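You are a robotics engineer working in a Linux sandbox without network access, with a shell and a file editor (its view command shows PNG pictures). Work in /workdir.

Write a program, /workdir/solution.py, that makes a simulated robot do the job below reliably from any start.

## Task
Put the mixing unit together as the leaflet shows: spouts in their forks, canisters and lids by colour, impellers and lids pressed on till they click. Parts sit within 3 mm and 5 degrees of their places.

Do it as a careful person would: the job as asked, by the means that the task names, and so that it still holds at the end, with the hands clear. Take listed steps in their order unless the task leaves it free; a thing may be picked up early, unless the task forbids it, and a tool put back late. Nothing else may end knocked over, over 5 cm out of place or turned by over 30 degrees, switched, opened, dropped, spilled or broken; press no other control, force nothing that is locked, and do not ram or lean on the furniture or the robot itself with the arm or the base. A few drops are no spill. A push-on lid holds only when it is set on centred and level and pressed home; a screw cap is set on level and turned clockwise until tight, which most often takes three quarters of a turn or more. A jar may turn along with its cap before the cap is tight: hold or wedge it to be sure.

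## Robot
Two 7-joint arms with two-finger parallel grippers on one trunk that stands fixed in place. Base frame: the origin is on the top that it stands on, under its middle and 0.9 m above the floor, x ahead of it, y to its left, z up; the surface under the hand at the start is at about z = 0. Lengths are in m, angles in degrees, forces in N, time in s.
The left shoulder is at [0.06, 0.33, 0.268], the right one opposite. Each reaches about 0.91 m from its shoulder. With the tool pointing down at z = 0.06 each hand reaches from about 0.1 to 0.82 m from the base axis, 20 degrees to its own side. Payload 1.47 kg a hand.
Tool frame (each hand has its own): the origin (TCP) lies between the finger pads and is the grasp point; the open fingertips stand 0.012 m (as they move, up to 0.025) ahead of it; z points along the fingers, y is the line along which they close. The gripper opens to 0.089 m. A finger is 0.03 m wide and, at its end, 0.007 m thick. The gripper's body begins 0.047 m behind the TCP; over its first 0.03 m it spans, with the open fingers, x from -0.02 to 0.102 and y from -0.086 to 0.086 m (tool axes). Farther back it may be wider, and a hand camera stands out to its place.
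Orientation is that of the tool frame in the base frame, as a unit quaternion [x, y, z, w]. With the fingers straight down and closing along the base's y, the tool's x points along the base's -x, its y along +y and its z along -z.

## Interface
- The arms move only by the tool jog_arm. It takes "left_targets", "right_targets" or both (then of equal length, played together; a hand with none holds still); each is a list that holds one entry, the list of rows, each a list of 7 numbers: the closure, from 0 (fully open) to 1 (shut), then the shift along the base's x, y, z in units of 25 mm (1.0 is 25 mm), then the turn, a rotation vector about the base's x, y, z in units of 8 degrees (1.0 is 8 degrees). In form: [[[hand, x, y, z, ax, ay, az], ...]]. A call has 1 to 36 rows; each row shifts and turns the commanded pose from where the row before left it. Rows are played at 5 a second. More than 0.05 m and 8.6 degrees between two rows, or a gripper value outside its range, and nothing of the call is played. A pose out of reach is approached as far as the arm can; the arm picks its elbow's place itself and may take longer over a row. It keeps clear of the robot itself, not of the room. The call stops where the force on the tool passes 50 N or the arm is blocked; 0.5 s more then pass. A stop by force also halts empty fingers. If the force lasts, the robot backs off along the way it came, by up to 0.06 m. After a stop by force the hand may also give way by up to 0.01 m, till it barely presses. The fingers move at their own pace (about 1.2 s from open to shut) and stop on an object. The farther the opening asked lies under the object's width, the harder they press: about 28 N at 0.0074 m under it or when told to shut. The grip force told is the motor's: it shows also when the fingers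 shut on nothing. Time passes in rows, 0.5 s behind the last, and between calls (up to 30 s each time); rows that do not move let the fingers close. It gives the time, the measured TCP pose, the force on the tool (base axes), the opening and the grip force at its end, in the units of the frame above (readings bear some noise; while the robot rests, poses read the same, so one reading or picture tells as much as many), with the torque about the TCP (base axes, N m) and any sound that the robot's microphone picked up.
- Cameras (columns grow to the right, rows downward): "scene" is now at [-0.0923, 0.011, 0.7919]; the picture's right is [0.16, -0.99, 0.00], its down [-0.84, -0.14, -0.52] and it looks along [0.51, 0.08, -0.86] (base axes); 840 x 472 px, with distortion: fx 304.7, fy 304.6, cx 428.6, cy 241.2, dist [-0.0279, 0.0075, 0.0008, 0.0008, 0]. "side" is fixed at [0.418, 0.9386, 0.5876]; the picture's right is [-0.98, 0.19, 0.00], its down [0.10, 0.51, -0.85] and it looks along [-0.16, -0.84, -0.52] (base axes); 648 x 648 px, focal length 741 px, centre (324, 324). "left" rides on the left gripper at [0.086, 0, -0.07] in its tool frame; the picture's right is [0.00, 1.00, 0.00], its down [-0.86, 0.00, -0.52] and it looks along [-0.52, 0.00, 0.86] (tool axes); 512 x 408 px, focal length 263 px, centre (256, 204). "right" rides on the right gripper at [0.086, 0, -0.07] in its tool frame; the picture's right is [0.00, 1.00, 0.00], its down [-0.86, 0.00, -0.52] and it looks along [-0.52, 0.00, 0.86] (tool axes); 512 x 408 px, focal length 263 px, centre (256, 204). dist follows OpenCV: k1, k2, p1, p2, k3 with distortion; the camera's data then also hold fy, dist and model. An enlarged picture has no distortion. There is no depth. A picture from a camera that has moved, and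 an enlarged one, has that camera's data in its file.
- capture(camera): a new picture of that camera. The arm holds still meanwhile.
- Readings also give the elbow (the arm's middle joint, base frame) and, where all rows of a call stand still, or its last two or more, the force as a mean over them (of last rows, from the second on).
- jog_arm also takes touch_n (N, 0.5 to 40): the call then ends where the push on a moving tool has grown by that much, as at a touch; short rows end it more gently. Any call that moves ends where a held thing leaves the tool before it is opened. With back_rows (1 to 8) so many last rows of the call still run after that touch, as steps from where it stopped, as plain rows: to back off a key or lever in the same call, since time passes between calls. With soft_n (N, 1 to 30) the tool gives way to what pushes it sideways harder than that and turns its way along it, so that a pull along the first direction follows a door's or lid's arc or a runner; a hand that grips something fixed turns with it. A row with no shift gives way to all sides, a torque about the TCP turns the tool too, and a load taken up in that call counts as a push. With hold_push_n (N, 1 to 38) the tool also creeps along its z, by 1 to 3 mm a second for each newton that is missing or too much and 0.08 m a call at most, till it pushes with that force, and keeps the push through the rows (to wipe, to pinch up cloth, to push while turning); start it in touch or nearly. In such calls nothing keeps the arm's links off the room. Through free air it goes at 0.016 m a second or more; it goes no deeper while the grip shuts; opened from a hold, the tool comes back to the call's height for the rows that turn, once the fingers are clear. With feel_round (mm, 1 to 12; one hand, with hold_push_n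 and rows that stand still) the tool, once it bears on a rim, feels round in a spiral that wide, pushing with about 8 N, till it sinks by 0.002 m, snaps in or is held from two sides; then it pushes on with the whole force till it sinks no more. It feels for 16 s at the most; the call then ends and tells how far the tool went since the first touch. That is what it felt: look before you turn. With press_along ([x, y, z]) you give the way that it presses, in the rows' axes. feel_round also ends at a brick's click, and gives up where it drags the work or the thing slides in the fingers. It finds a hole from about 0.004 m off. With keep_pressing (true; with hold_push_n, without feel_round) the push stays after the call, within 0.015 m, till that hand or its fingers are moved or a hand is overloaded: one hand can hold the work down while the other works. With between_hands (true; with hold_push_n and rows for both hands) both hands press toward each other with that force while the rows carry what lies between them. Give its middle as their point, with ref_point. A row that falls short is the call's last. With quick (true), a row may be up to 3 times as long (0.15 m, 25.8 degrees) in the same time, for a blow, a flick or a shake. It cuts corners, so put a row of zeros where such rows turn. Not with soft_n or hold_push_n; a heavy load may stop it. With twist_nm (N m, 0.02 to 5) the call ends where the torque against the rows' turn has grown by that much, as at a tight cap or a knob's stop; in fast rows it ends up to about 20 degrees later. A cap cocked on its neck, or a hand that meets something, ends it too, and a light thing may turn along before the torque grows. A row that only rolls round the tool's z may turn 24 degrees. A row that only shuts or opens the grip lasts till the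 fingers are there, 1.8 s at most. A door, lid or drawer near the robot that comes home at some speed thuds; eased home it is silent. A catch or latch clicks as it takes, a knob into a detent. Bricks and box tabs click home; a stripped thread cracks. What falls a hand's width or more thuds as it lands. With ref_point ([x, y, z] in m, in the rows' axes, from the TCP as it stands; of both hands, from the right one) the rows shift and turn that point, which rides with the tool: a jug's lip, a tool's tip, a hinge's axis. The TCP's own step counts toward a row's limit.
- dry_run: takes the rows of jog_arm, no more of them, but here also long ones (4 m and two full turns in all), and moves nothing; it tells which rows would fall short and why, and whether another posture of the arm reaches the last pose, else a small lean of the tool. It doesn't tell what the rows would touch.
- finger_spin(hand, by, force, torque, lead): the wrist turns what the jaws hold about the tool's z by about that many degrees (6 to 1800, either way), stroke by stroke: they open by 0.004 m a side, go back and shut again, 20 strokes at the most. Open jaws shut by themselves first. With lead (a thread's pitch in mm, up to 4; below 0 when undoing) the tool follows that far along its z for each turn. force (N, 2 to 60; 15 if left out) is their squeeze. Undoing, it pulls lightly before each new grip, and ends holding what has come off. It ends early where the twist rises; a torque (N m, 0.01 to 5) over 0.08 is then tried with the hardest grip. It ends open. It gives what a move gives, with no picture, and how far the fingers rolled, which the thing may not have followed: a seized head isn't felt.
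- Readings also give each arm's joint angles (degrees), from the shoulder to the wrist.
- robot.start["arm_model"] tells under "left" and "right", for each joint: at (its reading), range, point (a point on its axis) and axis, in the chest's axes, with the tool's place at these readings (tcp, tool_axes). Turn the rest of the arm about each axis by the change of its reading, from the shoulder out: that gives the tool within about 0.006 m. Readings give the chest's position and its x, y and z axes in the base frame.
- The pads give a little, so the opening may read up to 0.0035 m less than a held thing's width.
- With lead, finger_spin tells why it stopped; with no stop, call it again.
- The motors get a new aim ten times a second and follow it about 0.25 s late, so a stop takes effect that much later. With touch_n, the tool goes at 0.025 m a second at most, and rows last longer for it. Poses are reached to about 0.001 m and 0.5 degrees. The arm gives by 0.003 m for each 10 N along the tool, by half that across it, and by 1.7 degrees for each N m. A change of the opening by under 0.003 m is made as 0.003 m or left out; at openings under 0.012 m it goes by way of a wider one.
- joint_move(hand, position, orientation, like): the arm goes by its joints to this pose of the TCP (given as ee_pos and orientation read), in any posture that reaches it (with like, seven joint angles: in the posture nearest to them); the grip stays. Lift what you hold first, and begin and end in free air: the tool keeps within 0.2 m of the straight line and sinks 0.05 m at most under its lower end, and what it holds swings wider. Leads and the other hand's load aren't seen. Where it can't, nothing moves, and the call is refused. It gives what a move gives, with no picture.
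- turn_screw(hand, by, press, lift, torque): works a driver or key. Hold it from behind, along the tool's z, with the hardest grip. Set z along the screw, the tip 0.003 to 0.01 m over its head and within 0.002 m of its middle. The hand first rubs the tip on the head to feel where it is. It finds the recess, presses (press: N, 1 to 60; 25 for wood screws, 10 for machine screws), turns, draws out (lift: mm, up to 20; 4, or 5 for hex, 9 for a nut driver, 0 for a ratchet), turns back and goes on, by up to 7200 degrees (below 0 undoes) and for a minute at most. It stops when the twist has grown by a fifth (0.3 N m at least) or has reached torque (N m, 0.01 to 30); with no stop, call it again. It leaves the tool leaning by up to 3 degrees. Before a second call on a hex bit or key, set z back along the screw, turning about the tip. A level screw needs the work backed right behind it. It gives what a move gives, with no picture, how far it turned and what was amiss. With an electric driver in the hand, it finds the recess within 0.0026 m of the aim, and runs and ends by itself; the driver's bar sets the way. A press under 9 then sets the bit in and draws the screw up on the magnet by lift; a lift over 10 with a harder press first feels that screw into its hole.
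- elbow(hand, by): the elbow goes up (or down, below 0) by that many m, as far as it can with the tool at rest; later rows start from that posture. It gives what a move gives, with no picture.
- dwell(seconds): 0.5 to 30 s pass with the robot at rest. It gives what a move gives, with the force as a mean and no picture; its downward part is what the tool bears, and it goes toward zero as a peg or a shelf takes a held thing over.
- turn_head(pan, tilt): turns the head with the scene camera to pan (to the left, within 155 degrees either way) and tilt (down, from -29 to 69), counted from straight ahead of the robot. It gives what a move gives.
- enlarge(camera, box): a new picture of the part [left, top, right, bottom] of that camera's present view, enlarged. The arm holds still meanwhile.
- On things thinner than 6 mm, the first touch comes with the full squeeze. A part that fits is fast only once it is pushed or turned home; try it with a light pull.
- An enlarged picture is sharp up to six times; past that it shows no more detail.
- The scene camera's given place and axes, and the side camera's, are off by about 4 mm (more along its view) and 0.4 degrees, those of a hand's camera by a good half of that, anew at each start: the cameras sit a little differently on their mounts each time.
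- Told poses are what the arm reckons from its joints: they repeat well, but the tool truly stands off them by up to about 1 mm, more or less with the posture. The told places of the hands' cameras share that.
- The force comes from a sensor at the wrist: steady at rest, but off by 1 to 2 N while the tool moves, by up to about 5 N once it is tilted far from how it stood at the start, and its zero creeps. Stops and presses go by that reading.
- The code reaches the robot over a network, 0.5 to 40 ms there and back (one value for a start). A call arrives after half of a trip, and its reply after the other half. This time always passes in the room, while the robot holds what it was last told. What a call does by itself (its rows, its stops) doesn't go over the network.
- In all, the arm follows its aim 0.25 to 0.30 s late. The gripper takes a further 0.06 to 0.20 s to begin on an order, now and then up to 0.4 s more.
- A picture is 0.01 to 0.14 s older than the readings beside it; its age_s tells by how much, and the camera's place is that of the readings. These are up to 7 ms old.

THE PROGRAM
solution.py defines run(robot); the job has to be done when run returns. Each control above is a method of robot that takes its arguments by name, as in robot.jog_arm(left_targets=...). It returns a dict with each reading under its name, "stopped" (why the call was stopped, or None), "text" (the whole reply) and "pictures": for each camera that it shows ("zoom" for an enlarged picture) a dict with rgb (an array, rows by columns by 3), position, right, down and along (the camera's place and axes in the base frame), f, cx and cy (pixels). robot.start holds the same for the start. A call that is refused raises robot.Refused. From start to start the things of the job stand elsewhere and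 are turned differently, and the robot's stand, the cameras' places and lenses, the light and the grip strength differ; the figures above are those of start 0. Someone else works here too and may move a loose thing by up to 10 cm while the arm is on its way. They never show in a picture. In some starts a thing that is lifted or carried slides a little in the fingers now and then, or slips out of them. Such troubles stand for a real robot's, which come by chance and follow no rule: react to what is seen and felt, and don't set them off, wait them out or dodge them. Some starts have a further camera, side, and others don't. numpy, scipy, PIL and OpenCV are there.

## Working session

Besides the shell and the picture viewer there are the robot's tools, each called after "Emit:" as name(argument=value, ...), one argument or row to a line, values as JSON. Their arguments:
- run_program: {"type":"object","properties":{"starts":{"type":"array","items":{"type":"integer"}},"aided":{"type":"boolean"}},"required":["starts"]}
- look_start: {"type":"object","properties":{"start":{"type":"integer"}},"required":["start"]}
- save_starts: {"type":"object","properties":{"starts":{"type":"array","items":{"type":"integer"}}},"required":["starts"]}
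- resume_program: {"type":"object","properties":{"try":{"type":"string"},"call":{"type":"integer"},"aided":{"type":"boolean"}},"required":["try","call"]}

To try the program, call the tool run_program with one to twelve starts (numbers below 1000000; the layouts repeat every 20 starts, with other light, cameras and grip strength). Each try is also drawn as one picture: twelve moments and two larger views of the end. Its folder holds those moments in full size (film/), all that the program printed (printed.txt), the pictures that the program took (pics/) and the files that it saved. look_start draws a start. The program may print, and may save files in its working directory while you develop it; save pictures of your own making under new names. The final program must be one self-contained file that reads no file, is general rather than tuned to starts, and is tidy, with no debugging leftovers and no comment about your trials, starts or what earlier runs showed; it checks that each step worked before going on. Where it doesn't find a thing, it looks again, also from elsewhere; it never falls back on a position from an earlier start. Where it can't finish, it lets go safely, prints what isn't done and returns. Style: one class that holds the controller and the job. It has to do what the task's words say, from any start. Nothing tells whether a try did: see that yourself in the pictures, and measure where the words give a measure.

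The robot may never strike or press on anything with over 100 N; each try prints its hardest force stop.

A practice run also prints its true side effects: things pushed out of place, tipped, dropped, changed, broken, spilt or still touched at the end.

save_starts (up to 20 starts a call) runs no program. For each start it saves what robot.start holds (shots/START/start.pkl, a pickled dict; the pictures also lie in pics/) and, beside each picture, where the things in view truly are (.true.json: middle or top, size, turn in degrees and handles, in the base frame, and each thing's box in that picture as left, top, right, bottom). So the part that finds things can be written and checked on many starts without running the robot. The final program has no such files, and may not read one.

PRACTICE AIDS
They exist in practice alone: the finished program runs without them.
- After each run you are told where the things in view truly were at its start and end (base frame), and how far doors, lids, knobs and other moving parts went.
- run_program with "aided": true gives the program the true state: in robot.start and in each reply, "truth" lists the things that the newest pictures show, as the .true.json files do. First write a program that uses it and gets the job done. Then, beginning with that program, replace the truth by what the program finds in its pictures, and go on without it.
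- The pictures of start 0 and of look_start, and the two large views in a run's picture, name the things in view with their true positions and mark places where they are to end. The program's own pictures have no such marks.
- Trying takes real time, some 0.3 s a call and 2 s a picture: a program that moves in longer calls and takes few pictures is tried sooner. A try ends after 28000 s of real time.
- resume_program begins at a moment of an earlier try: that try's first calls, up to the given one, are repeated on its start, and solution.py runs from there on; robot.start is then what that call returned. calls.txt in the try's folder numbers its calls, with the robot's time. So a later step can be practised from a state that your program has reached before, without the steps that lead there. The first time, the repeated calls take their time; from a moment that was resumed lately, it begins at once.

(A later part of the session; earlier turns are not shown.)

Emit:
run_program(
  starts=[20,22,23,26,29,31,33,39],
  aided=true,
)

```text
start 20: the program ran to its end; ended at 48 s after 34 calls; force stops 0; side effects: none; picture: runs/006_start20/film.png
truly, at the start (base frame, m): mixer chassis middle [0.222, 0.113, 0.063], turned 101.0 degrees; mixer drip pan middle [0.195, 0.36, 0.014], turned -90.0 degrees; blue whipper chamber middle [0.204, -0.08, 0.025], turned -90.0 degrees; white mixer funnel middle [0.293, -0.075, 0.023], turned -90.0 degrees; black steam cover middle [0.38, -0.075, 0.012], turned -90.0 degrees; green tea canister middle [0.306, 0.367, 0.039], turned 83.0 degrees; blue whipper chamber middle [0.204, -0.165, 0.025], turned -90.0 degrees; white mixer funnel middle [0.293, -0.162, 0.023], turned -90.0 degrees; black steam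 cover middle [0.38, -0.162, 0.012], turned -90.0 degrees; brown coffee canister middle [0.331, 0.293, 0.039], turned -90.0 degrees; red impeller middle [0.212, -0.255, 0.015], turned -45.0 degrees; green canister lid middle [0.36, -0.25, 0.012], turned -90.0 degrees; red impeller middle [0.265, -0.247, 0.015], turned -90.0 degrees; brown canister lid middle [0.317, 0.456, 0.012], turned 77.0 degrees; samosa middle [0.52, 0.165, 0.032], turned 90.0 degrees; mixing unit leaflet middle [0.555, -0.18, 0.133], turned -90.0 degrees
truly, at the end (base frame, m): mixer chassis middle [0.222, 0.113, 0.063], turned 101.0 degrees; mixer drip pan middle [0.195, 0.36, 0.014], turned -90.0 degrees; blue whipper chamber middle [0.204, -0.08, 0.025], turned -90.0 degrees; white mixer funnel middle [0.293, -0.075, 0.023], turned -90.0 degrees; black steam cover middle [0.38, -0.075, 0.012], turned -90.0 degrees; green tea canister middle [0.306, 0.367, 0.039], turned 83.0 degrees; blue whipper chamber middle [0.204, -0.165, 0.025], turned -90.0 degrees; white mixer funnel middle [0.293, -0.162, 0.023], turned -90.0 degrees; black steam cover middle [0.38, -0.162, 0.012], turned -90.0 degrees; brown coffee canister middle [0.331, 0.293, 0.039], turned -90.0 degrees; red impeller middle [0.212, -0.255, 0.015], turned -45.0 degrees; green canister lid middle [0.36, -0.25, 0.012], turned -90.0 degrees; red impeller middle [0.265, -0.247, 0.015], turned -90.0 degrees; brown canister lid middle [0.317, 0.456, 0.012], turned 77.0 degrees; yellow canister tray middle [0.28, 0.38, 0.006], turned -90.0 degrees; yellow draining tray middle [0.28, -0.16, 0.006], turned -90.0 degrees
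go left [0.3  0.48 0.33] err [-0.2 -0.5 -0.1] 0.12 None [6.5, -44.2, -25.1, 132.8, -17.4, 88.6, -121.5] 2.6
[-15.4, -39.5, -11.1, 133.5, -7.3, 85.5, -133.5] 3.8 None
go right [ 0.3  -0.48  0.33] err [ 0.   0.3 -0.3] 0.25 None [25.1, -52.2, -34.8, 131.8, -26.8, 94.1, -110.2] 6.9
[-17.6, -39.2, -9.9, 133.5, -6.1, 85.3, -134.9] 8.4 None
go right [ 0.292 -0.105  0.257] err [-0.1 -1.5 -0.1] 0.23 None [-9.8, -43.2, 41.8, 138.6, 27.9, 78.0, -72.8] 14.6
go right [0.27  0.113 0.238] err [ 0.2  0.  -0.7] 0.32 None [-42.5, -51.1, 81.0, 107.1, 50.5, 86.3, 28.8] 18.7
go right [0.222 0.161 0.238] err [0.6 0.1 1.3] 0.2 None [-40.6, -36.2, 94.8, 102.5, 37.2, 77.0, -44.5] 22.7
go right [0.174 0.113 0.238] err [-1.2 -0.1  0.5] 0.43 None [-7.0, -14.0, 77.4, 117.6, 15.1, 66.4, -116.4] 27.0
go right [ 0.3  -0.48  0.33] err [0.9 0.7 0.4] 0.23 None [-18.5, -39.2, -9.1, 133.6, -5.8, 85.0, -135.1] 32.2
[-18.5, -39.2, -9.1, 133.6, -5.8, 85.0, -135.1] 33.1 None
go left [0.263 0.315 0.261] err [ 0.1  0.1 -0. ] 0.16 None [-13.7, -59.7, 11.9, 154.0, 10.2, 85.2, -98.6] 35.1
go left [0.27  0.113 0.238] err [ 0.1  0.1 -0.1] 0.36 None [-31.1, -69.7, 51.7, 141.2, 47.5, 95.1, -1.5] 39.1
go left [0.222 0.065 0.238] err [0.  0.5 0.7] 0.23 None [-8.1, -56.2, 49.5, 141.4, 39.4, 84.4, -69.4] 43.2
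go left [0.174 0.113 0.238] err [ 0.2  0.3 -1.4] 0.34 None [22.4, -56.5, 29.8, 152.6, 25.0, 80.7, -144.6] 47.2

start 22: the program ran to its end; ended at 46 s after 34 calls; force stops 0; side effects: none; picture: runs/006_start22/film.png
truly, at the start (base frame, m): mixer chassis middle [0.271, 0.038, 0.063], turned -91.0 degrees; mixer drip pan middle [0.26, 0.402, 0.014], turned 180.0 degrees; blue whipper chamber middle [0.254, -0.13, 0.025], turned -90.0 degrees; white mixer funnel middle [0.343, -0.125, 0.023], turned -90.0 degrees; black steam cover middle [0.43, -0.125, 0.012], turned -90.0 degrees; green tea canister middle [0.312, 0.329, 0.039], turned 88.0 degrees; blue whipper chamber middle [0.211, -0.207, 0.025], turned -94.0 degrees; white mixer funnel middle [0.343, -0.212, 0.023], turned -90.0 degrees; black steam cover middle [0.443, -0.216, 0.012], turned 147.0 degrees; brown coffee canister middle [0.381, 0.243, 0.039], turned -90.0 degrees; red impeller middle [0.261, -0.309, 0.015], turned 134.0 degrees; green canister lid middle [0.41, -0.3, 0.012], turned -90.0 degrees; red impeller middle [0.331, -0.282, 0.015], turned -26.0 degrees; brown canister lid middle [0.405, 0.417, 0.012], turned -90.0 degrees; mixing unit leaflet middle [0.605, -0.23, 0.133], turned -90.0 degrees; yellow draining tray middle [0.33, -0.21, 0.006], turned -90.0 degrees
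truly, at the end (base frame, m): mixer chassis middle [0.271, 0.038, 0.063], turned -91.0 degrees; mixer drip pan middle [0.26, 0.402, 0.014], turned 180.0 degrees; blue whipper chamber middle [0.254, -0.13, 0.025], turned -90.0 degrees; white mixer funnel middle [0.343, -0.125, 0.023], turned -90.0 degrees; black steam cover middle [0.43, -0.125, 0.012], turned -90.0 degrees; green tea canister middle [0.312, 0.329, 0.039], turned 88.0 degrees; blue whipper chamber middle [0.211, -0.207, 0.025], turned -94.0 degrees; white mixer funnel middle [0.343, -0.212, 0.023], turned -90.0 degrees; black steam cover middle [0.443, -0.216, 0.012], turned 147.0 degrees; brown coffee canister middle [0.381, 0.243, 0.039], turned -90.0 degrees; red impeller middle [0.261, -0.309, 0.015], turned 134.0 degrees; green canister lid middle [0.41, -0.3, 0.012], turned -90.0 degrees; red impeller middle [0.331, -0.282, 0.015], turned -26.0 degrees; brown canister lid middle [0.405, 0.417, 0.012], turned -90.0 degrees; yellow draining tray middle [0.33, -0.21, 0.006], turned -90.0 degrees; yellow canister tray middle [0.33, 0.33, 0.006], turned -90.0 degrees
go left [0.3  0.48 0.33] err [ 0.4 -0.8  0.9] 0.2 None [8.0, -44.5, -26.1, 132.5, -17.9, 89.1, -121.0] 3.3
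[-13.8, -39.5, -12.4, 133.2, -7.7, 85.8, -133.0] 4.5 None
go right [ 0.3  -0.48  0.33] err [-0.9 -0.6 -0.3] 0.36 None [36.3, -59.1, -38.7, 130.8, -32.8, 99.6, -102.5] 6.8
[-23.3, -38.7, -6.1, 133.6, -3.8, 85.1, -137.6] 8.5 None
go right [ 0.327 -0.157  0.257] err [-0.5  0.5  0.5] 0.38 None [-15.6, -41.7, 38.4, 139.4, 24.9, 76.6, -81.3] 13.4
go right [0.319 0.038 0.238] err [ 0.5 -1.  -0.1] 0.32 None [-42.5, -49.5, 74.8, 116.1, 47.3, 83.9, 18.1] 17.4
go right [0.271 0.086 0.238] err [-0.6  0.4  0.7] 0.23 None [-32.4, -30.9, 82.5, 114.4, 32.3, 73.1, -51.5] 21.3
go right [0.223 0.038 0.238] err [ 0.4 -0.1 -0.8] 0.2 None [3.8, -24.6, 55.2, 128.4, 21.7, 67.6, -132.0] 25.3
go right [ 0.3  -0.48  0.33] err [-1.  -0.7  0.9] 0.61 None [-24.3, -38.3, -5.7, 133.0, -3.2, 85.6, -138.3] 29.2
[-24.2, -38.4, -5.5, 133.2, -3.3, 85.4, -138.3] 30.1 None
go left [0.332 0.27  0.261] err [-0.2  1.4  0.6] 0.47 None [-9.4, -41.8, 16.8, 145.2, 11.3, 75.9, -89.8] 33.0
go left [0.319 0.038 0.238] err [ 0.2 -0.1 -0.8] 0.62 None [-29.2, -42.3, 63.0, 128.7, 37.8, 77.1, 16.9] 36.9
go left [ 0.271 -0.01   0.238] err [0.2 0.2 0.5] 0.16 None [-8.6, -28.2, 58.1, 128.3, 25.4, 69.5, -53.4] 40.9
go left [0.223 0.038 0.238] err [-0.4 -0.5  0.5] 0.34 None [20.5, -33.3, 34.5, 140.1, 19.4, 69.6, -137.1] 44.8

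start 23: the program ran to its end; ended at 42 s after 34 calls; force stops 0; side effects: mx chassis is still touched; picture: runs/006_start23/film.png
truly, at the start (base frame, m): mixer chassis middle [0.32, 0.21, 0.063], turned -90.0 degrees; mixer drip pan middle [0.258, 0.562, 0.014], turned -180.0 degrees; blue whipper chamber middle [0.254, 0.02, 0.025], turned -90.0 degrees; white mixer funnel middle [0.363, 0.041, 0.023], turned -50.0 degrees; black steam cover middle [0.452, 0.019, 0.013], turned -39.0 degrees; green tea canister middle [0.381, 0.48, 0.039], turned -90.0 degrees; blue whipper chamber middle [0.254, -0.065, 0.025], turned -90.0 degrees; white mixer funnel middle [0.343, -0.062, 0.023], turned -90.0 degrees; black steam cover middle [0.43, -0.062, 0.012], turned -90.0 degrees; brown coffee canister middle [0.381, 0.393, 0.039], turned -90.0 degrees; red impeller middle [0.207, -0.164, 0.015], turned -89.0 degrees; green canister lid middle [0.41, -0.15, 0.012], turned -90.0 degrees; red impeller middle [0.316, -0.131, 0.015], turned -130.0 degrees; brown canister lid middle [0.412, 0.578, 0.012], turned 100.0 degrees; mixing unit leaflet middle [0.605, -0.08, 0.133], turned -90.0 degrees; chutney bowl middle [0.59, 0.44, 0.019], turned 180.0 degrees
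truly, at the end (base frame, m): mixer chassis middle [0.32, 0.21, 0.063], turned -90.0 degrees; mixer drip pan middle [0.258, 0.562, 0.014], turned -180.0 degrees; blue whipper chamber middle [0.254, 0.02, 0.025], turned -90.0 degrees; white mixer funnel middle [0.363, 0.041, 0.023], turned -50.0 degrees; black steam cover middle [0.452, 0.019, 0.013], turned -39.0 degrees; green tea canister middle [0.381, 0.48, 0.039], turned -90.0 degrees; blue whipper chamber middle [0.254, -0.065, 0.025], turned -90.0 degrees; white mixer funnel middle [0.343, -0.062, 0.023], turned -90.0 degrees; black steam cover middle [0.43, -0.062, 0.012], turned -90.0 degrees; brown coffee canister middle [0.381, 0.393, 0.039], turned -90.0 degrees; red impeller middle [0.207, -0.164, 0.015], turned -89.0 degrees; green canister lid middle [0.41, -0.15, 0.012], turned -90.0 degrees; red impeller middle [0.316, -0.131, 0.015], turned -130.0 degrees; brown canister lid middle [0.412, 0.578, 0.012], turned 100.0 degrees; yellow canister tray middle [0.33, 0.48, 0.006], turned -90.0 degrees; chutney bowl middle [0.59, 0.44, 0.019], turned 180.0 degrees
go left [0.3  0.48 0.33] err [0.5 0.  0.1] 0.33 None [-104.5, -61.6, 39.5, 130.4, 35.2, 101.9, 175.2] 2.4
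[-104.4, -61.4, 39.5, 130.3, 35.1, 101.9, 175.2] 3.2 None
go right [ 0.3  -0.48  0.33] err [ 0.5  0.6 -0.1] 0.33 None [-4.0, -41.6, -18.8, 133.3, -12.3, 86.6, -127.8] 6.8
[-15.4, -39.6, -11.2, 133.5, -7.1, 85.4, -133.8] 7.8 None
go right [ 0.329 -0.002  0.257] err [-1.4 -0.4 -0.2] 0.11 None [-13.1, -19.4, 57.2, 122.1, 17.2, 69.6, -53.5] 14.7
go right [0.368 0.21  0.238] err [ 0.  -0.3 -0.1] 0.16 None [30.8, 38.0, 45.4, 72.4, -26.5, 80.0, 74.5] 18.8
go right [0.32  0.258 0.238] err [-0.4  0.3  0.3] 0.32 None [30.6, 59.9, 79.7, 60.6, -58.6, 96.3, 0.2] 23.4
go right [0.272 0.21  0.238] err [42.1 42.3 -0.3] 78.88 None [29.2, 73.2, 102.5, 62.9, -79.8, 108.3, -5.6] 26.1
go right [ 0.3  -0.48  0.33] err [ 1.5  0.5 -0.9] 0.42 None [-85.9, 98.9, 152.3, 122.9, -53.2, 144.7, -58.6] 31.9
[-149.2, 55.0, 143.1, 131.3, -29.6, 96.5, -106.5] 33.6 None
go left [0.335 0.426 0.261] err [ 0.1  0.4 -0.5] 0.44 None [-135.4, -106.4, 37.0, 133.7, 60.1, 138.4, 175.4] 35.0
go left [0.368 0.21  0.238] err [-30.8 199.8  22.2] 83.68 stopped in row 3 (left hand): the arm was blocked; the commanded pose is now the measured one [-145.6, -114.2, 28.1, 132.3, 60.8, 150.4, 175.7] 37.1
go left [0.32  0.162 0.238] err [ 16.9 242.   24.4] 6.33 stopped in row 2 (left hand): the arm was blocked (upper arm on something outside); the commanded pose is now the measured one [-145.6, -114.4, 27.1, 132.4, 60.2, 151.2, 175.7] 39.0
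go left [0.272 0.21  0.238] err [ 65.  193.5  24.3] 96.08 stopped in row 2 (left hand): the arm was blocked; the commanded pose is now the measured one [-145.5, -114.3, 27.1, 132.5, 60.2, 151.2, 175.5] 40.9

start 26: the program ran to its end; ended at 46 s after 34 calls; force stops 0; side effects: none; picture: runs/006_start26/film.png
truly, at the start (base frame, m): mixer chassis middle [0.27, 0.06, 0.063], turned -90.0 degrees; mixer drip pan middle [0.196, 0.374, 0.014], turned -70.0 degrees; blue whipper chamber middle [0.15, -0.117, 0.025], turned -125.0 degrees; white mixer funnel middle [0.293, -0.125, 0.023], turned -90.0 degrees; black steam cover middle [0.368, -0.137, 0.012], turned -91.0 degrees; green tea canister middle [0.331, 0.33, 0.039], turned -90.0 degrees; blue whipper chamber middle [0.182, -0.217, 0.025], turned -68.0 degrees; white mixer funnel middle [0.293, -0.212, 0.023], turned -90.0 degrees; black steam cover middle [0.38, -0.212, 0.012], turned -90.0 degrees; brown coffee canister middle [0.331, 0.243, 0.039], turned -90.0 degrees; red impeller middle [0.205, -0.307, 0.015], turned -173.0 degrees; green canister lid middle [0.341, -0.3, 0.012], turned -3.0 degrees; red impeller middle [0.265, -0.297, 0.015], turned -90.0 degrees; brown canister lid middle [0.355, 0.417, 0.012], turned -90.0 degrees; samosa middle [0.52, 0.115, 0.032], turned 90.0 degrees; snack plate middle [0.55, 0.115, 0.011], turned -180.0 degrees
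truly, at the end (base frame, m): mixer chassis middle [0.27, 0.06, 0.063], turned -90.0 degrees; mixer drip pan middle [0.196, 0.374, 0.014], turned -70.0 degrees; blue whipper chamber middle [0.15, -0.117, 0.025], turned -125.0 degrees; white mixer funnel middle [0.293, -0.125, 0.023], turned -90.0 degrees; black steam cover middle [0.368, -0.137, 0.012], turned -91.0 degrees; green tea canister middle [0.331, 0.33, 0.039], turned -90.0 degrees; blue whipper chamber middle [0.182, -0.217, 0.025], turned -68.0 degrees; white mixer funnel middle [0.293, -0.212, 0.023], turned -90.0 degrees; black steam cover middle [0.38, -0.212, 0.012], turned -90.0 degrees; brown coffee canister middle [0.331, 0.243, 0.039], turned -90.0 degrees; red impeller middle [0.205, -0.307, 0.015], turned -173.0 degrees; green canister lid middle [0.341, -0.3, 0.012], turned -3.0 degrees; red impeller middle [0.265, -0.297, 0.015], turned -90.0 degrees; brown canister lid middle [0.355, 0.417, 0.012], turned -90.0 degrees; yellow canister tray middle [0.28, 0.33, 0.006], turned -90.0 degrees; yellow draining tray middle [0.28, -0.21, 0.006], turned -90.0 degrees
go left [0.3  0.48 0.33] err [-0.3  0.2 -0.7] 0.23 None [11.6, -45.9, -28.2, 132.6, -20.0, 89.9, -118.6] 2.8
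[-28.2, -38.4, -2.4, 133.6, -1.9, 84.9, -140.0] 4.2 None
go right [ 0.3  -0.48  0.33] err [-0.6  0.6 -0.7] 0.16 None [38.3, -60.0, -39.1, 130.7, -33.8, 100.7, -100.9] 6.5
[-9.2, -40.3, -15.4, 133.3, -9.9, 86.1, -130.5] 8.0 None
go right [ 0.265 -0.152  0.257] err [-1.3  0.8 -0.3] 0.24 None [-1.3, -50.3, 31.3, 146.1, 24.2, 80.8, -74.1] 13.2
go right [0.318 0.06  0.238] err [-0.1 -0.9 -0.5] 0.43 None [-43.3, -43.6, 79.8, 112.8, 43.4, 80.7, 23.8] 17.1
go right [0.27  0.108 0.238] err [-0.3  0.5 -0.4] 0.44 None [-37.6, -25.0, 91.4, 111.0, 26.7, 70.4, -45.9] 21.1
go right [0.222 0.06  0.238] err [ 0.5 -0.6 -0. ] 0.41 None [3.2, -19.0, 58.4, 124.9, 17.8, 66.4, -126.8] 25.1
go right [ 0.3  -0.48  0.33] err [ 0.9  0.8 -0.6] 0.11 None [-22.5, -38.7, -6.4, 133.6, -4.1, 84.9, -137.2] 30.1
[-22.5, -38.7, -6.4, 133.6, -4.0, 85.0, -137.2] 30.9 None
go left [0.275 0.27  0.261] err [ 0.5 -0.  -0.3] 0.3 None [-22.4, -60.2, 25.2, 151.2, 21.8, 86.6, -100.4] 33.1
go left [0.318 0.06  0.238] err [ 0.2  0.3 -0.3] 0.47 None [-44.8, -68.1, 61.2, 128.7, 54.5, 96.6, -1.3] 37.0
go left [0.27  0.012 0.238] err [-0.8  0.7 -0.1] 0.37 None [-26.7, -53.7, 62.5, 129.4, 46.2, 85.2, -73.3] 41.0
go left [0.222 0.06  0.238] err [0.9 0.3 0.2] 0.43 None [2.2, -46.8, 44.7, 141.9, 32.0, 77.5, -151.3] 44.9

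start 29: the program ran to its end; ended at 50 s after 34 calls; force stops 0; side effects: none; picture: runs/006_start29/film.png
truly, at the start (base frame, m): mixer chassis middle [0.372, 0.109, 0.063], turned 178.0 degrees; mixer drip pan middle [0.245, 0.36, 0.014], turned -90.0 degrees; blue whipper chamber middle [0.254, -0.08, 0.025], turned -90.0 degrees; white mixer funnel middle [0.343, -0.075, 0.023], turned -90.0 degrees; black steam cover middle [0.43, -0.075, 0.012], turned -90.0 degrees; green tea canister middle [0.38, 0.38, 0.039], turned -90.0 degrees; blue whipper chamber middle [0.254, -0.165, 0.025], turned -90.0 degrees; white mixer funnel middle [0.343, -0.162, 0.023], turned -90.0 degrees; black steam cover middle [0.427, -0.144, 0.012], turned -91.0 degrees; brown coffee canister middle [0.381, 0.293, 0.039], turned -90.0 degrees; red impeller middle [0.204, -0.255, 0.015], turned 107.0 degrees; green canister lid middle [0.41, -0.25, 0.012], turned -90.0 degrees; red impeller middle [0.253, -0.229, 0.015], turned 179.0 degrees; brown canister lid middle [0.366, 0.465, 0.012], turned -59.0 degrees; mixing unit leaflet middle [0.605, -0.18, 0.133], turned -90.0 degrees; yellow draining tray middle [0.33, -0.16, 0.006], turned -90.0 degrees
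truly, at the end (base frame, m): mixer chassis middle [0.372, 0.109, 0.063], turned 178.0 degrees; mixer drip pan middle [0.245, 0.36, 0.014], turned -90.0 degrees; blue whipper chamber middle [0.254, -0.08, 0.025], turned -90.0 degrees; white mixer funnel middle [0.343, -0.075, 0.023], turned -90.0 degrees; black steam cover middle [0.43, -0.075, 0.012], turned -90.0 degrees; green tea canister middle [0.38, 0.38, 0.039], turned -90.0 degrees; blue whipper chamber middle [0.254, -0.165, 0.025], turned -90.0 degrees; white mixer funnel middle [0.343, -0.162, 0.023], turned -90.0 degrees; black steam cover middle [0.427, -0.144, 0.012], turned -91.0 degrees; brown coffee canister middle [0.381, 0.293, 0.039], turned -90.0 degrees; red impeller middle [0.204, -0.255, 0.015], turned 107.0 degrees; green canister lid middle [0.41, -0.25, 0.012], turned -90.0 degrees; red impeller middle [0.253, -0.229, 0.015], turned 179.0 degrees; brown canister lid middle [0.366, 0.465, 0.012], turned -59.0 degrees; samosa middle [0.57, 0.165, 0.032], turned 90.0 degrees; yellow draining tray middle [0.33, -0.16, 0.006], turned -90.0 degrees
go left [0.3  0.48 0.33] err [ 0.7 -0.9 -0.1] 0.16 None [16.1, -47.5, -30.5, 132.2, -22.0, 91.0, -116.1] 3.2
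[-7.9, -40.4, -16.2, 133.2, -10.5, 86.2, -129.8] 4.4 None
go right [ 0.3  -0.48  0.33] err [ 0.7  0.3 -0.3] 0.28 None [35.4, -58.0, -38.3, 130.9, -32.3, 98.9, -103.1] 7.5
[-9.6, -40.2, -15.1, 133.3, -9.8, 85.9, -130.7] 9.0 None
go right [ 0.317 -0.105  0.257] err [-1.1  0.4  0.5] 0.3 None [-1.9, -33.3, 35.6, 136.4, 19.8, 72.8, -67.2] 14.4
go right [0.42  0.109 0.238] err [-0.5 -0.8 -0. ] 0.34 None [7.2, 28.4, 55.3, 90.4, -23.9, 74.2, 66.2] 19.3
go right [0.372 0.157 0.238] err [-0.3  0.   0.2] 0.23 None [8.2, 39.8, 69.9, 86.1, -37.6, 80.4, -10.0] 23.4
go right [0.324 0.109 0.238] err [ 0.1 -0.4  0.7] 0.26 None [-9.8, 48.7, 94.3, 102.5, -48.7, 84.9, -87.4] 27.5
go right [ 0.3  -0.48  0.33] err [ 0.5  2.1 -1.3] 0.43 None [-106.0, 86.3, 142.7, 125.9, -49.1, 127.6, -74.0] 32.7
[-168.8, 45.4, 152.3, 132.6, -19.5, 89.8, -118.9] 34.4 None
go left [0.313 0.319 0.261] err [-0.8  0.5  0.9] 0.24 None [-6.8, -46.3, 6.7, 148.7, 5.1, 77.6, -93.2] 36.9
go left [0.42  0.109 0.238] err [-0.4 -0.1 -0.2] 0.16 None [-30.3, -17.9, 56.7, 124.9, 16.1, 66.0, 18.4] 41.0
go left [0.372 0.061 0.238] err [ 0.9  1.  -0.3] 0.18 None [-9.6, -16.9, 46.2, 127.2, 13.3, 65.1, -60.3] 45.1
go left [0.324 0.109 0.238] err [-0.5 -1.5 -0. ] 0.51 None [11.7, -27.7, 24.9, 139.1, 12.3, 66.7, -151.2] 49.2

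start 31: the program ran to its end; ended at 48 s after 34 calls; force stops 0; side effects: none; picture: runs/006_start31/film.png
truly, at the start (base frame, m): mixer chassis middle [0.32, 0.06, 0.063], turned -90.0 degrees; mixer drip pan middle [0.245, 0.31, 0.014], turned -90.0 degrees; blue whipper chamber middle [0.217, -0.127, 0.025], turned 9.0 degrees; white mixer funnel middle [0.343, -0.125, 0.023], turned -90.0 degrees; black steam cover middle [0.43, -0.125, 0.012], turned -90.0 degrees; green tea canister middle [0.381, 0.33, 0.039], turned -90.0 degrees; blue whipper chamber middle [0.254, -0.215, 0.025], turned -90.0 degrees; white mixer funnel middle [0.343, -0.212, 0.023], turned -90.0 degrees; black steam cover middle [0.43, -0.212, 0.012], turned -90.0 degrees; brown coffee canister middle [0.381, 0.243, 0.039], turned -90.0 degrees; red impeller middle [0.23, -0.289, 0.015], turned 54.0 degrees; green canister lid middle [0.41, -0.3, 0.012], turned -90.0 degrees; red impeller middle [0.299, -0.284, 0.015], turned -152.0 degrees; brown canister lid middle [0.405, 0.417, 0.012], turned -90.0 degrees; samosa middle [0.57, 0.115, 0.032], turned 90.0 degrees; mixing unit leaflet middle [0.605, -0.23, 0.133], turned -90.0 degrees
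truly, at the end (base frame, m): mixer chassis middle [0.32, 0.06, 0.063], turned -90.0 degrees; mixer drip pan middle [0.245, 0.31, 0.014], turned -90.0 degrees; blue whipper chamber middle [0.217, -0.127, 0.025], turned 9.0 degrees; white mixer funnel middle [0.343, -0.125, 0.023], turned -90.0 degrees; black steam cover middle [0.43, -0.125, 0.012], turned -90.0 degrees; green tea canister middle [0.381, 0.33, 0.039], turned -90.0 degrees; blue whipper chamber middle [0.254, -0.215, 0.025], turned -90.0 degrees; white mixer funnel middle [0.343, -0.212, 0.023], turned -90.0 degrees; black steam cover middle [0.43, -0.212, 0.012], turned -90.0 degrees; brown coffee canister middle [0.381, 0.243, 0.039], turned -90.0 degrees; red impeller middle [0.23, -0.289, 0.015], turned 54.0 degrees; green canister lid middle [0.41, -0.3, 0.012], turned -90.0 degrees; red impeller middle [0.299, -0.284, 0.015], turned -152.0 degrees; brown canister lid middle [0.405, 0.417, 0.012], turned -90.0 degrees; yellow canister tray middle [0.33, 0.33, 0.006], turned -90.0 degrees; yellow draining tray middle [0.33, -0.21, 0.006], turned -90.0 degrees
go left [0.3  0.48 0.33] err [-0.4  0.6  0.4] 0.17 None [-6.3, -40.9, -17.4, 133.2, -11.4, 86.5, -129.0] 2.8
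[-17.6, -39.1, -9.9, 133.3, -6.2, 85.4, -134.8] 3.8 None
go right [ 0.3  -0.48  0.33] err [0.7 0.6 0.3] 0.23 None [45.7, -64.7, -40.6, 129.4, -37.3, 105.2, -95.6] 6.9
[-4.8, -41.1, -18.2, 133.2, -11.9, 86.7, -127.9] 8.4 None
go right [ 0.323 -0.153  0.257] err [-0.2  0.5  0.1] 0.2 None [3.7, -34.9, 24.9, 140.4, 14.5, 72.4, -70.0] 13.5
go right [0.368 0.06  0.238] err [-1.6 -0.6  0.2] 0.32 None [-13.5, 12.0, 70.0, 109.7, -12.5, 66.6, 61.3] 18.3
go right [0.32  0.108 0.238] err [-0.3  0.   0.1] 0.2 None [-10.0, 29.2, 82.5, 105.3, -30.5, 72.9, -9.0] 22.3
go right [0.272 0.06  0.238] err [0.2 0.4 0.1] 0.43 None [-23.6, 47.9, 106.2, 117.8, -46.2, 82.4, -82.4] 26.3
go right [ 0.3  -0.48  0.33] err [-0.1 -1.7  0.2] 0.58 None [-104.3, 88.0, 143.6, 125.1, -49.7, 129.5, -73.0] 30.5
[-170.4, 44.8, 152.9, 132.4, -18.7, 89.4, -120.0] 32.3 None
go left [0.325 0.27  0.261] err [ 0.2 -0.3 -0. ] 0.38 None [-12.2, -44.1, 19.0, 146.1, 13.6, 77.0, -91.7] 34.6
go left [0.368 0.06  0.238] err [ 0.5  0.4 -0.6] 0.36 None [-38.6, -36.7, 66.4, 125.4, 34.8, 74.7, 12.3] 38.6
go left [0.32  0.012 0.238] err [-0.8  0.6  1.8] 0.23 None [-14.4, -24.1, 57.9, 126.7, 21.8, 68.2, -57.5] 42.6
go left [0.272 0.06  0.238] err [0.5 0.7 0.2] 0.36 None [11.8, -31.1, 34.4, 138.9, 18.2, 68.6, -144.9] 46.6

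start 33: the program ran to its end; ended at 48 s after 34 calls; force stops 0; side effects: none; picture: runs/006_start33/film.png
truly, at the start (base frame, m): mixer chassis middle [0.27, 0.06, 0.063], turned -90.0 degrees; mixer drip pan middle [0.166, 0.308, 0.014], turned 87.0 degrees; blue whipper chamber middle [0.176, -0.107, 0.025], turned -114.0 degrees; white mixer funnel middle [0.293, -0.125, 0.023], turned -90.0 degrees; black steam cover middle [0.38, -0.125, 0.012], turned -90.0 degrees; green tea canister middle [0.331, 0.33, 0.039], turned -90.0 degrees; blue whipper chamber middle [0.204, -0.215, 0.025], turned -90.0 degrees; white mixer funnel middle [0.293, -0.212, 0.023], turned -90.0 degrees; black steam cover middle [0.38, -0.212, 0.012], turned -90.0 degrees; brown coffee canister middle [0.331, 0.243, 0.039], turned -90.0 degrees; red impeller middle [0.152, -0.297, 0.015], turned -61.0 degrees; green canister lid middle [0.36, -0.3, 0.012], turned -90.0 degrees; red impeller middle [0.24, -0.292, 0.015], turned 165.0 degrees; brown canister lid middle [0.277, 0.417, 0.012], turned -51.0 degrees; mixing unit leaflet middle [0.555, -0.23, 0.133], turned -90.0 degrees; yellow draining tray middle [0.28, -0.21, 0.006], turned -90.0 degrees
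truly, at the end (base frame, m): mixer chassis middle [0.27, 0.06, 0.063], turned -90.0 degrees; mixer drip pan middle [0.166, 0.308, 0.014], turned 87.0 degrees; blue whipper chamber middle [0.176, -0.107, 0.025], turned -114.0 degrees; white mixer funnel middle [0.293, -0.125, 0.023], turned -90.0 degrees; black steam cover middle [0.38, -0.125, 0.012], turned -90.0 degrees; green tea canister middle [0.331, 0.33, 0.039], turned -90.0 degrees; blue whipper chamber middle [0.204, -0.215, 0.025], turned -90.0 degrees; white mixer funnel middle [0.293, -0.212, 0.023], turned -90.0 degrees; black steam cover middle [0.38, -0.212, 0.012], turned -90.0 degrees; brown coffee canister middle [0.331, 0.243, 0.039], turned -90.0 degrees; red impeller middle [0.152, -0.297, 0.015], turned -61.0 degrees; green canister lid middle [0.36, -0.3, 0.012], turned -90.0 degrees; red impeller middle [0.24, -0.292, 0.015], turned 165.0 degrees; brown canister lid middle [0.277, 0.417, 0.012], turned -51.0 degrees; yellow canister tray middle [0.28, 0.33, 0.006], turned -90.0 degrees; yellow draining tray middle [0.28, -0.21, 0.006], turned -90.0 degrees
go left [0.3  0.48 0.33] err [ 0.2 -1.  -0.3] 0.17 None [1.3, -42.8, -22.0, 133.1, -14.8, 87.5, -124.6] 3.4
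[-5.9, -41.1, -17.5, 133.3, -11.5, 86.4, -128.6] 4.3 None
go right [ 0.3  -0.48  0.33] err [-0.4 -0.6 -0.1] 0.38 None [34.6, -58.0, -38.3, 131.0, -32.0, 98.6, -103.7] 6.7
[-9.8, -40.4, -15.2, 133.3, -9.8, 86.0, -130.6] 8.2 None
go right [ 0.266 -0.144  0.257] err [ 0.1 -0.1 -0.8] 0.42 None [-1.3, -49.0, 32.5, 145.2, 24.3, 80.1, -73.6] 13.3
go right [0.318 0.06  0.238] err [-0.1 -0.4  0.8] 0.54 None [-43.0, -43.9, 79.5, 112.8, 43.4, 80.6, 24.1] 17.4
go right [0.27  0.108 0.238] err [-0.6 -0.6 -0.1] 0.49 None [-37.9, -25.0, 91.6, 110.7, 26.6, 71.0, -45.8] 21.4
go right [0.222 0.06  0.238] err [-0.  -1.  -0.1] 0.26 None [3.1, -19.3, 58.5, 125.0, 17.9, 66.4, -127.0] 25.5
go right [ 0.3  -0.48  0.33] err [-0.5  0.6  0.2] 0.61 None [-22.0, -38.6, -7.0, 133.3, -4.0, 85.5, -137.4] 30.5
[-22.1, -38.6, -7.0, 133.3, -4.0, 85.5, -137.4] 31.4 None
go left [0.248 0.27  0.261] err [-0.5  0.6  0.2] 0.37 None [-3.1, -62.0, 13.0, 154.6, 11.8, 86.7, -87.7] 34.3
go left [0.318 0.06  0.238] err [-1.  -0.6  0.4] 0.36 None [-32.8, -50.2, 61.0, 130.7, 42.6, 82.6, 9.2] 38.4
go left [0.27  0.012 0.238] err [1.1 0.2 1. ] 0.4 None [-11.1, -35.2, 56.6, 131.2, 30.6, 72.6, -60.1] 42.4
go left [0.222 0.06  0.238] err [-0.1  0.5 -0.8] 0.26 None [17.8, -38.6, 34.4, 143.2, 21.6, 71.6, -141.2] 46.4

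start 39: the program ran to its end; ended at 48 s after 34 calls; force stops 0; side effects: none; picture: runs/006_start39/film.png
truly, at the start (base frame, m): mixer chassis middle [0.27, 0.06, 0.063], turned -90.0 degrees; mixer drip pan middle [0.185, 0.377, 0.014], turned -97.0 degrees; blue whipper chamber middle [0.194, -0.118, 0.025], turned -36.0 degrees; white mixer funnel middle [0.293, -0.125, 0.023], turned -90.0 degrees; black steam cover middle [0.393, -0.122, 0.012], turned 173.0 degrees; green tea canister middle [0.331, 0.33, 0.039], turned -90.0 degrees; blue whipper chamber middle [0.204, -0.215, 0.025], turned -90.0 degrees; white mixer funnel middle [0.293, -0.212, 0.023], turned -90.0 degrees; black steam cover middle [0.384, -0.229, 0.012], turned 84.0 degrees; brown coffee canister middle [0.331, 0.243, 0.039], turned -90.0 degrees; red impeller middle [0.15, -0.273, 0.015], turned 136.0 degrees; green canister lid middle [0.36, -0.3, 0.012], turned -90.0 degrees; red impeller middle [0.232, -0.306, 0.015], turned -66.0 degrees; brown canister lid middle [0.316, 0.431, 0.012], turned 81.0 degrees; samosa middle [0.52, 0.115, 0.032], turned 90.0 degrees; samosa middle [0.58, 0.115, 0.032], turned -90.0 degrees
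truly, at the end (base frame, m): mixer chassis middle [0.27, 0.06, 0.063], turned -90.0 degrees; mixer drip pan middle [0.185, 0.377, 0.014], turned -97.0 degrees; blue whipper chamber middle [0.194, -0.118, 0.025], turned -36.0 degrees; white mixer funnel middle [0.293, -0.125, 0.023], turned -90.0 degrees; black steam cover middle [0.393, -0.122, 0.012], turned 173.0 degrees; green tea canister middle [0.331, 0.33, 0.039], turned -90.0 degrees; blue whipper chamber middle [0.204, -0.215, 0.025], turned -90.0 degrees; white mixer funnel middle [0.293, -0.212, 0.023], turned -90.0 degrees; black steam cover middle [0.384, -0.229, 0.012], turned 84.0 degrees; brown coffee canister middle [0.331, 0.243, 0.039], turned -90.0 degrees; red impeller middle [0.15, -0.273, 0.015], turned 136.0 degrees; green canister lid middle [0.36, -0.3, 0.012], turned -90.0 degrees; red impeller middle [0.232, -0.306, 0.015], turned -66.0 degrees; brown canister lid middle [0.316, 0.431, 0.012], turned 81.0 degrees; yellow draining tray middle [0.28, -0.21, 0.006], turned -90.0 degrees; yellow canister tray middle [0.28, 0.33, 0.006], turned -90.0 degrees
go left [0.3  0.48 0.33] err [ 1.1 -0.9  0.1] 0.23 None [16.0, -47.6, -30.5, 132.2, -21.9, 90.9, -116.1] 3.2
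[-8.4, -40.4, -16.0, 133.2, -10.1, 86.1, -130.0] 4.5 None
go right [ 0.3  -0.48  0.33] err [ 0.1 -0.2  0.1] 0.26 None [26.2, -52.6, -35.1, 131.7, -27.5, 94.6, -109.2] 7.0
[-12.0, -40.1, -13.5, 133.5, -8.9, 85.7, -131.8] 8.4 None
go right [ 0.271 -0.152  0.257] err [-0.4  0.1 -0.3] 0.3 None [-4.2, -50.0, 32.8, 145.4, 25.1, 80.6, -76.0] 13.6
go right [0.318 0.06  0.238] err [-0.4  0.1 -0.6] 0.26 None [-43.9, -46.3, 78.9, 112.6, 45.7, 82.3, 22.2] 17.7
go right [0.27  0.108 0.238] err [ 0.4 -0.4  1.5] 0.61 None [-37.0, -27.4, 89.4, 110.9, 29.5, 71.6, -48.0] 21.7
go right [0.222 0.06  0.238] err [-0.   0.4  0.2] 0.49 None [1.3, -20.1, 60.1, 124.8, 18.7, 66.6, -127.5] 25.8
go right [ 0.3  -0.48  0.33] err [-0.2 -0.1  0. ] 0.33 None [-22.3, -39.0, -6.8, 133.6, -4.1, 85.0, -137.5] 30.8
[-22.3, -39.0, -6.8, 133.6, -4.1, 85.0, -137.5] 31.6 None
go left [0.258 0.277 0.261] err [-0.4  1.1  0.7] 0.24 None [-4.5, -59.5, 12.6, 153.7, 10.9, 85.5, -89.0] 34.6
go left [0.318 0.06  0.238] err [-0.8  0.4 -0.3] 0.16 None [-32.8, -50.9, 60.9, 131.1, 43.1, 82.4, 8.9] 38.6
go left [0.27  0.012 0.238] err [-0.5  0.3 -0.6] 0.2 None [-11.7, -36.1, 57.4, 131.3, 31.1, 72.9, -60.4] 42.6
go left [0.222 0.06  0.238] err [-0.4  0.1  1.2] 0.26 None [18.5, -38.5, 33.9, 143.0, 21.3, 71.6, -140.8] 46.7
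```

```bash
cd /workdir && ls -la . src tools runs
```

```text
.:
total 44
drwxr-xr-x  9 agent agent 4096 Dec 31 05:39 .
drwxr-xr-x 22 root  root  4096 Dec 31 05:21 ..
drwxr-xr-x  2 agent agent 4096 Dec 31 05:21 pics
drwxr-xr-x 14 agent agent 4096 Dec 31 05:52 runs
drwxr-xr-x 22 agent agent 4096 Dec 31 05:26 shots
-rw-r--r--  1 agent agent 3382 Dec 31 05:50 solution.py
drwxr-xr-x  2 agent agent 4096 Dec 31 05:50 src
drwxr-xr-x  3 agent agent 4096 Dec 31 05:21 start0
drwxr-xr-x  2 agent agent 4096 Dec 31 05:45 tmp
drwxr-xr-x  2 agent agent 4096 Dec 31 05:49 tools

runs:
total 56
drwxr-xr-x 14 agent agent 4096 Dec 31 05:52 .
drwxr-xr-x  9 agent agent 4096 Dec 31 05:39 ..
drwxr-xr-x  4 agent agent 4096 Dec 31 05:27 002_start0
drwxr-xr-x  4 agent agent 4096 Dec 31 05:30 003_start5
drwxr-xr-x  4 agent agent 4096 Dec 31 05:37 004_start5
drwxr-xr-x  4 agent agent 4096 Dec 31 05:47 005_start16
drwxr-xr-x  4 agent agent 4096 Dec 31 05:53 006_start20
drwxr-xr-x  4 agent agent 4096 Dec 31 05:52 006_start22
drwxr-xr-x  4 agent agent 4096 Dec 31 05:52 006_start23
drwxr-xr-x  4 agent agent 4096 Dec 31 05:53 006_start26
drwxr-xr-x  4 agent agent 4096 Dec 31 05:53 006_start29
drwxr-xr-x  4 agent agent 4096 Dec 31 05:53 006_start31
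drwxr-xr-x  4 agent agent 4096 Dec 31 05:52 006_start33
drwxr-xr-x  4 agent agent 4096 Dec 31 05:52 006_start39

src:
total 40
drwxr-xr-x 2 agent agent  4096 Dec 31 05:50 .
drwxr-xr-x 9 agent agent  4096 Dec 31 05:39 ..
-rw-r--r-- 1 agent agent  5234 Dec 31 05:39 a_geometry.py
-rw-r--r-- 1 agent agent  8461 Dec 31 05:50 b_models.py
-rw-r--r-- 1 agent agent 10799 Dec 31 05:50 c_vision.py

tools:
total 56
drwxr-xr-x 2 agent agent 4096 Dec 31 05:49 .
drwxr-xr-x 9 agent agent 4096 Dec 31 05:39 ..
-rw-r--r-- 1 agent agent 1945 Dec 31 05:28 devbase.py
-rw-r--r-- 1 agent agent  816 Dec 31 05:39 lib.py
-rw-r--r-- 1 agent agent  715 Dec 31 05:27 mont.py
-rw-r--r-- 1 agent agent  928 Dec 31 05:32 pm.py
-rw-r--r-- 1 agent agent 7947 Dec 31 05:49 shape.py
-rw-r--r-- 1 agent agent 1243 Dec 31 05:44 shape2.py
-rw-r--r-- 1 agent agent 1613 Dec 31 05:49 shape3.py
-rw-r--r-- 1 agent agent 1175 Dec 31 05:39 side.py
-rw-r--r-- 1 agent agent 1114 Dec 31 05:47 t1.py
-rw-r--r-- 1 agent agent  817 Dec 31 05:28 tr.py
-rw-r--r-- 1 agent agent 1519 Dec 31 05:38 tri.py
```

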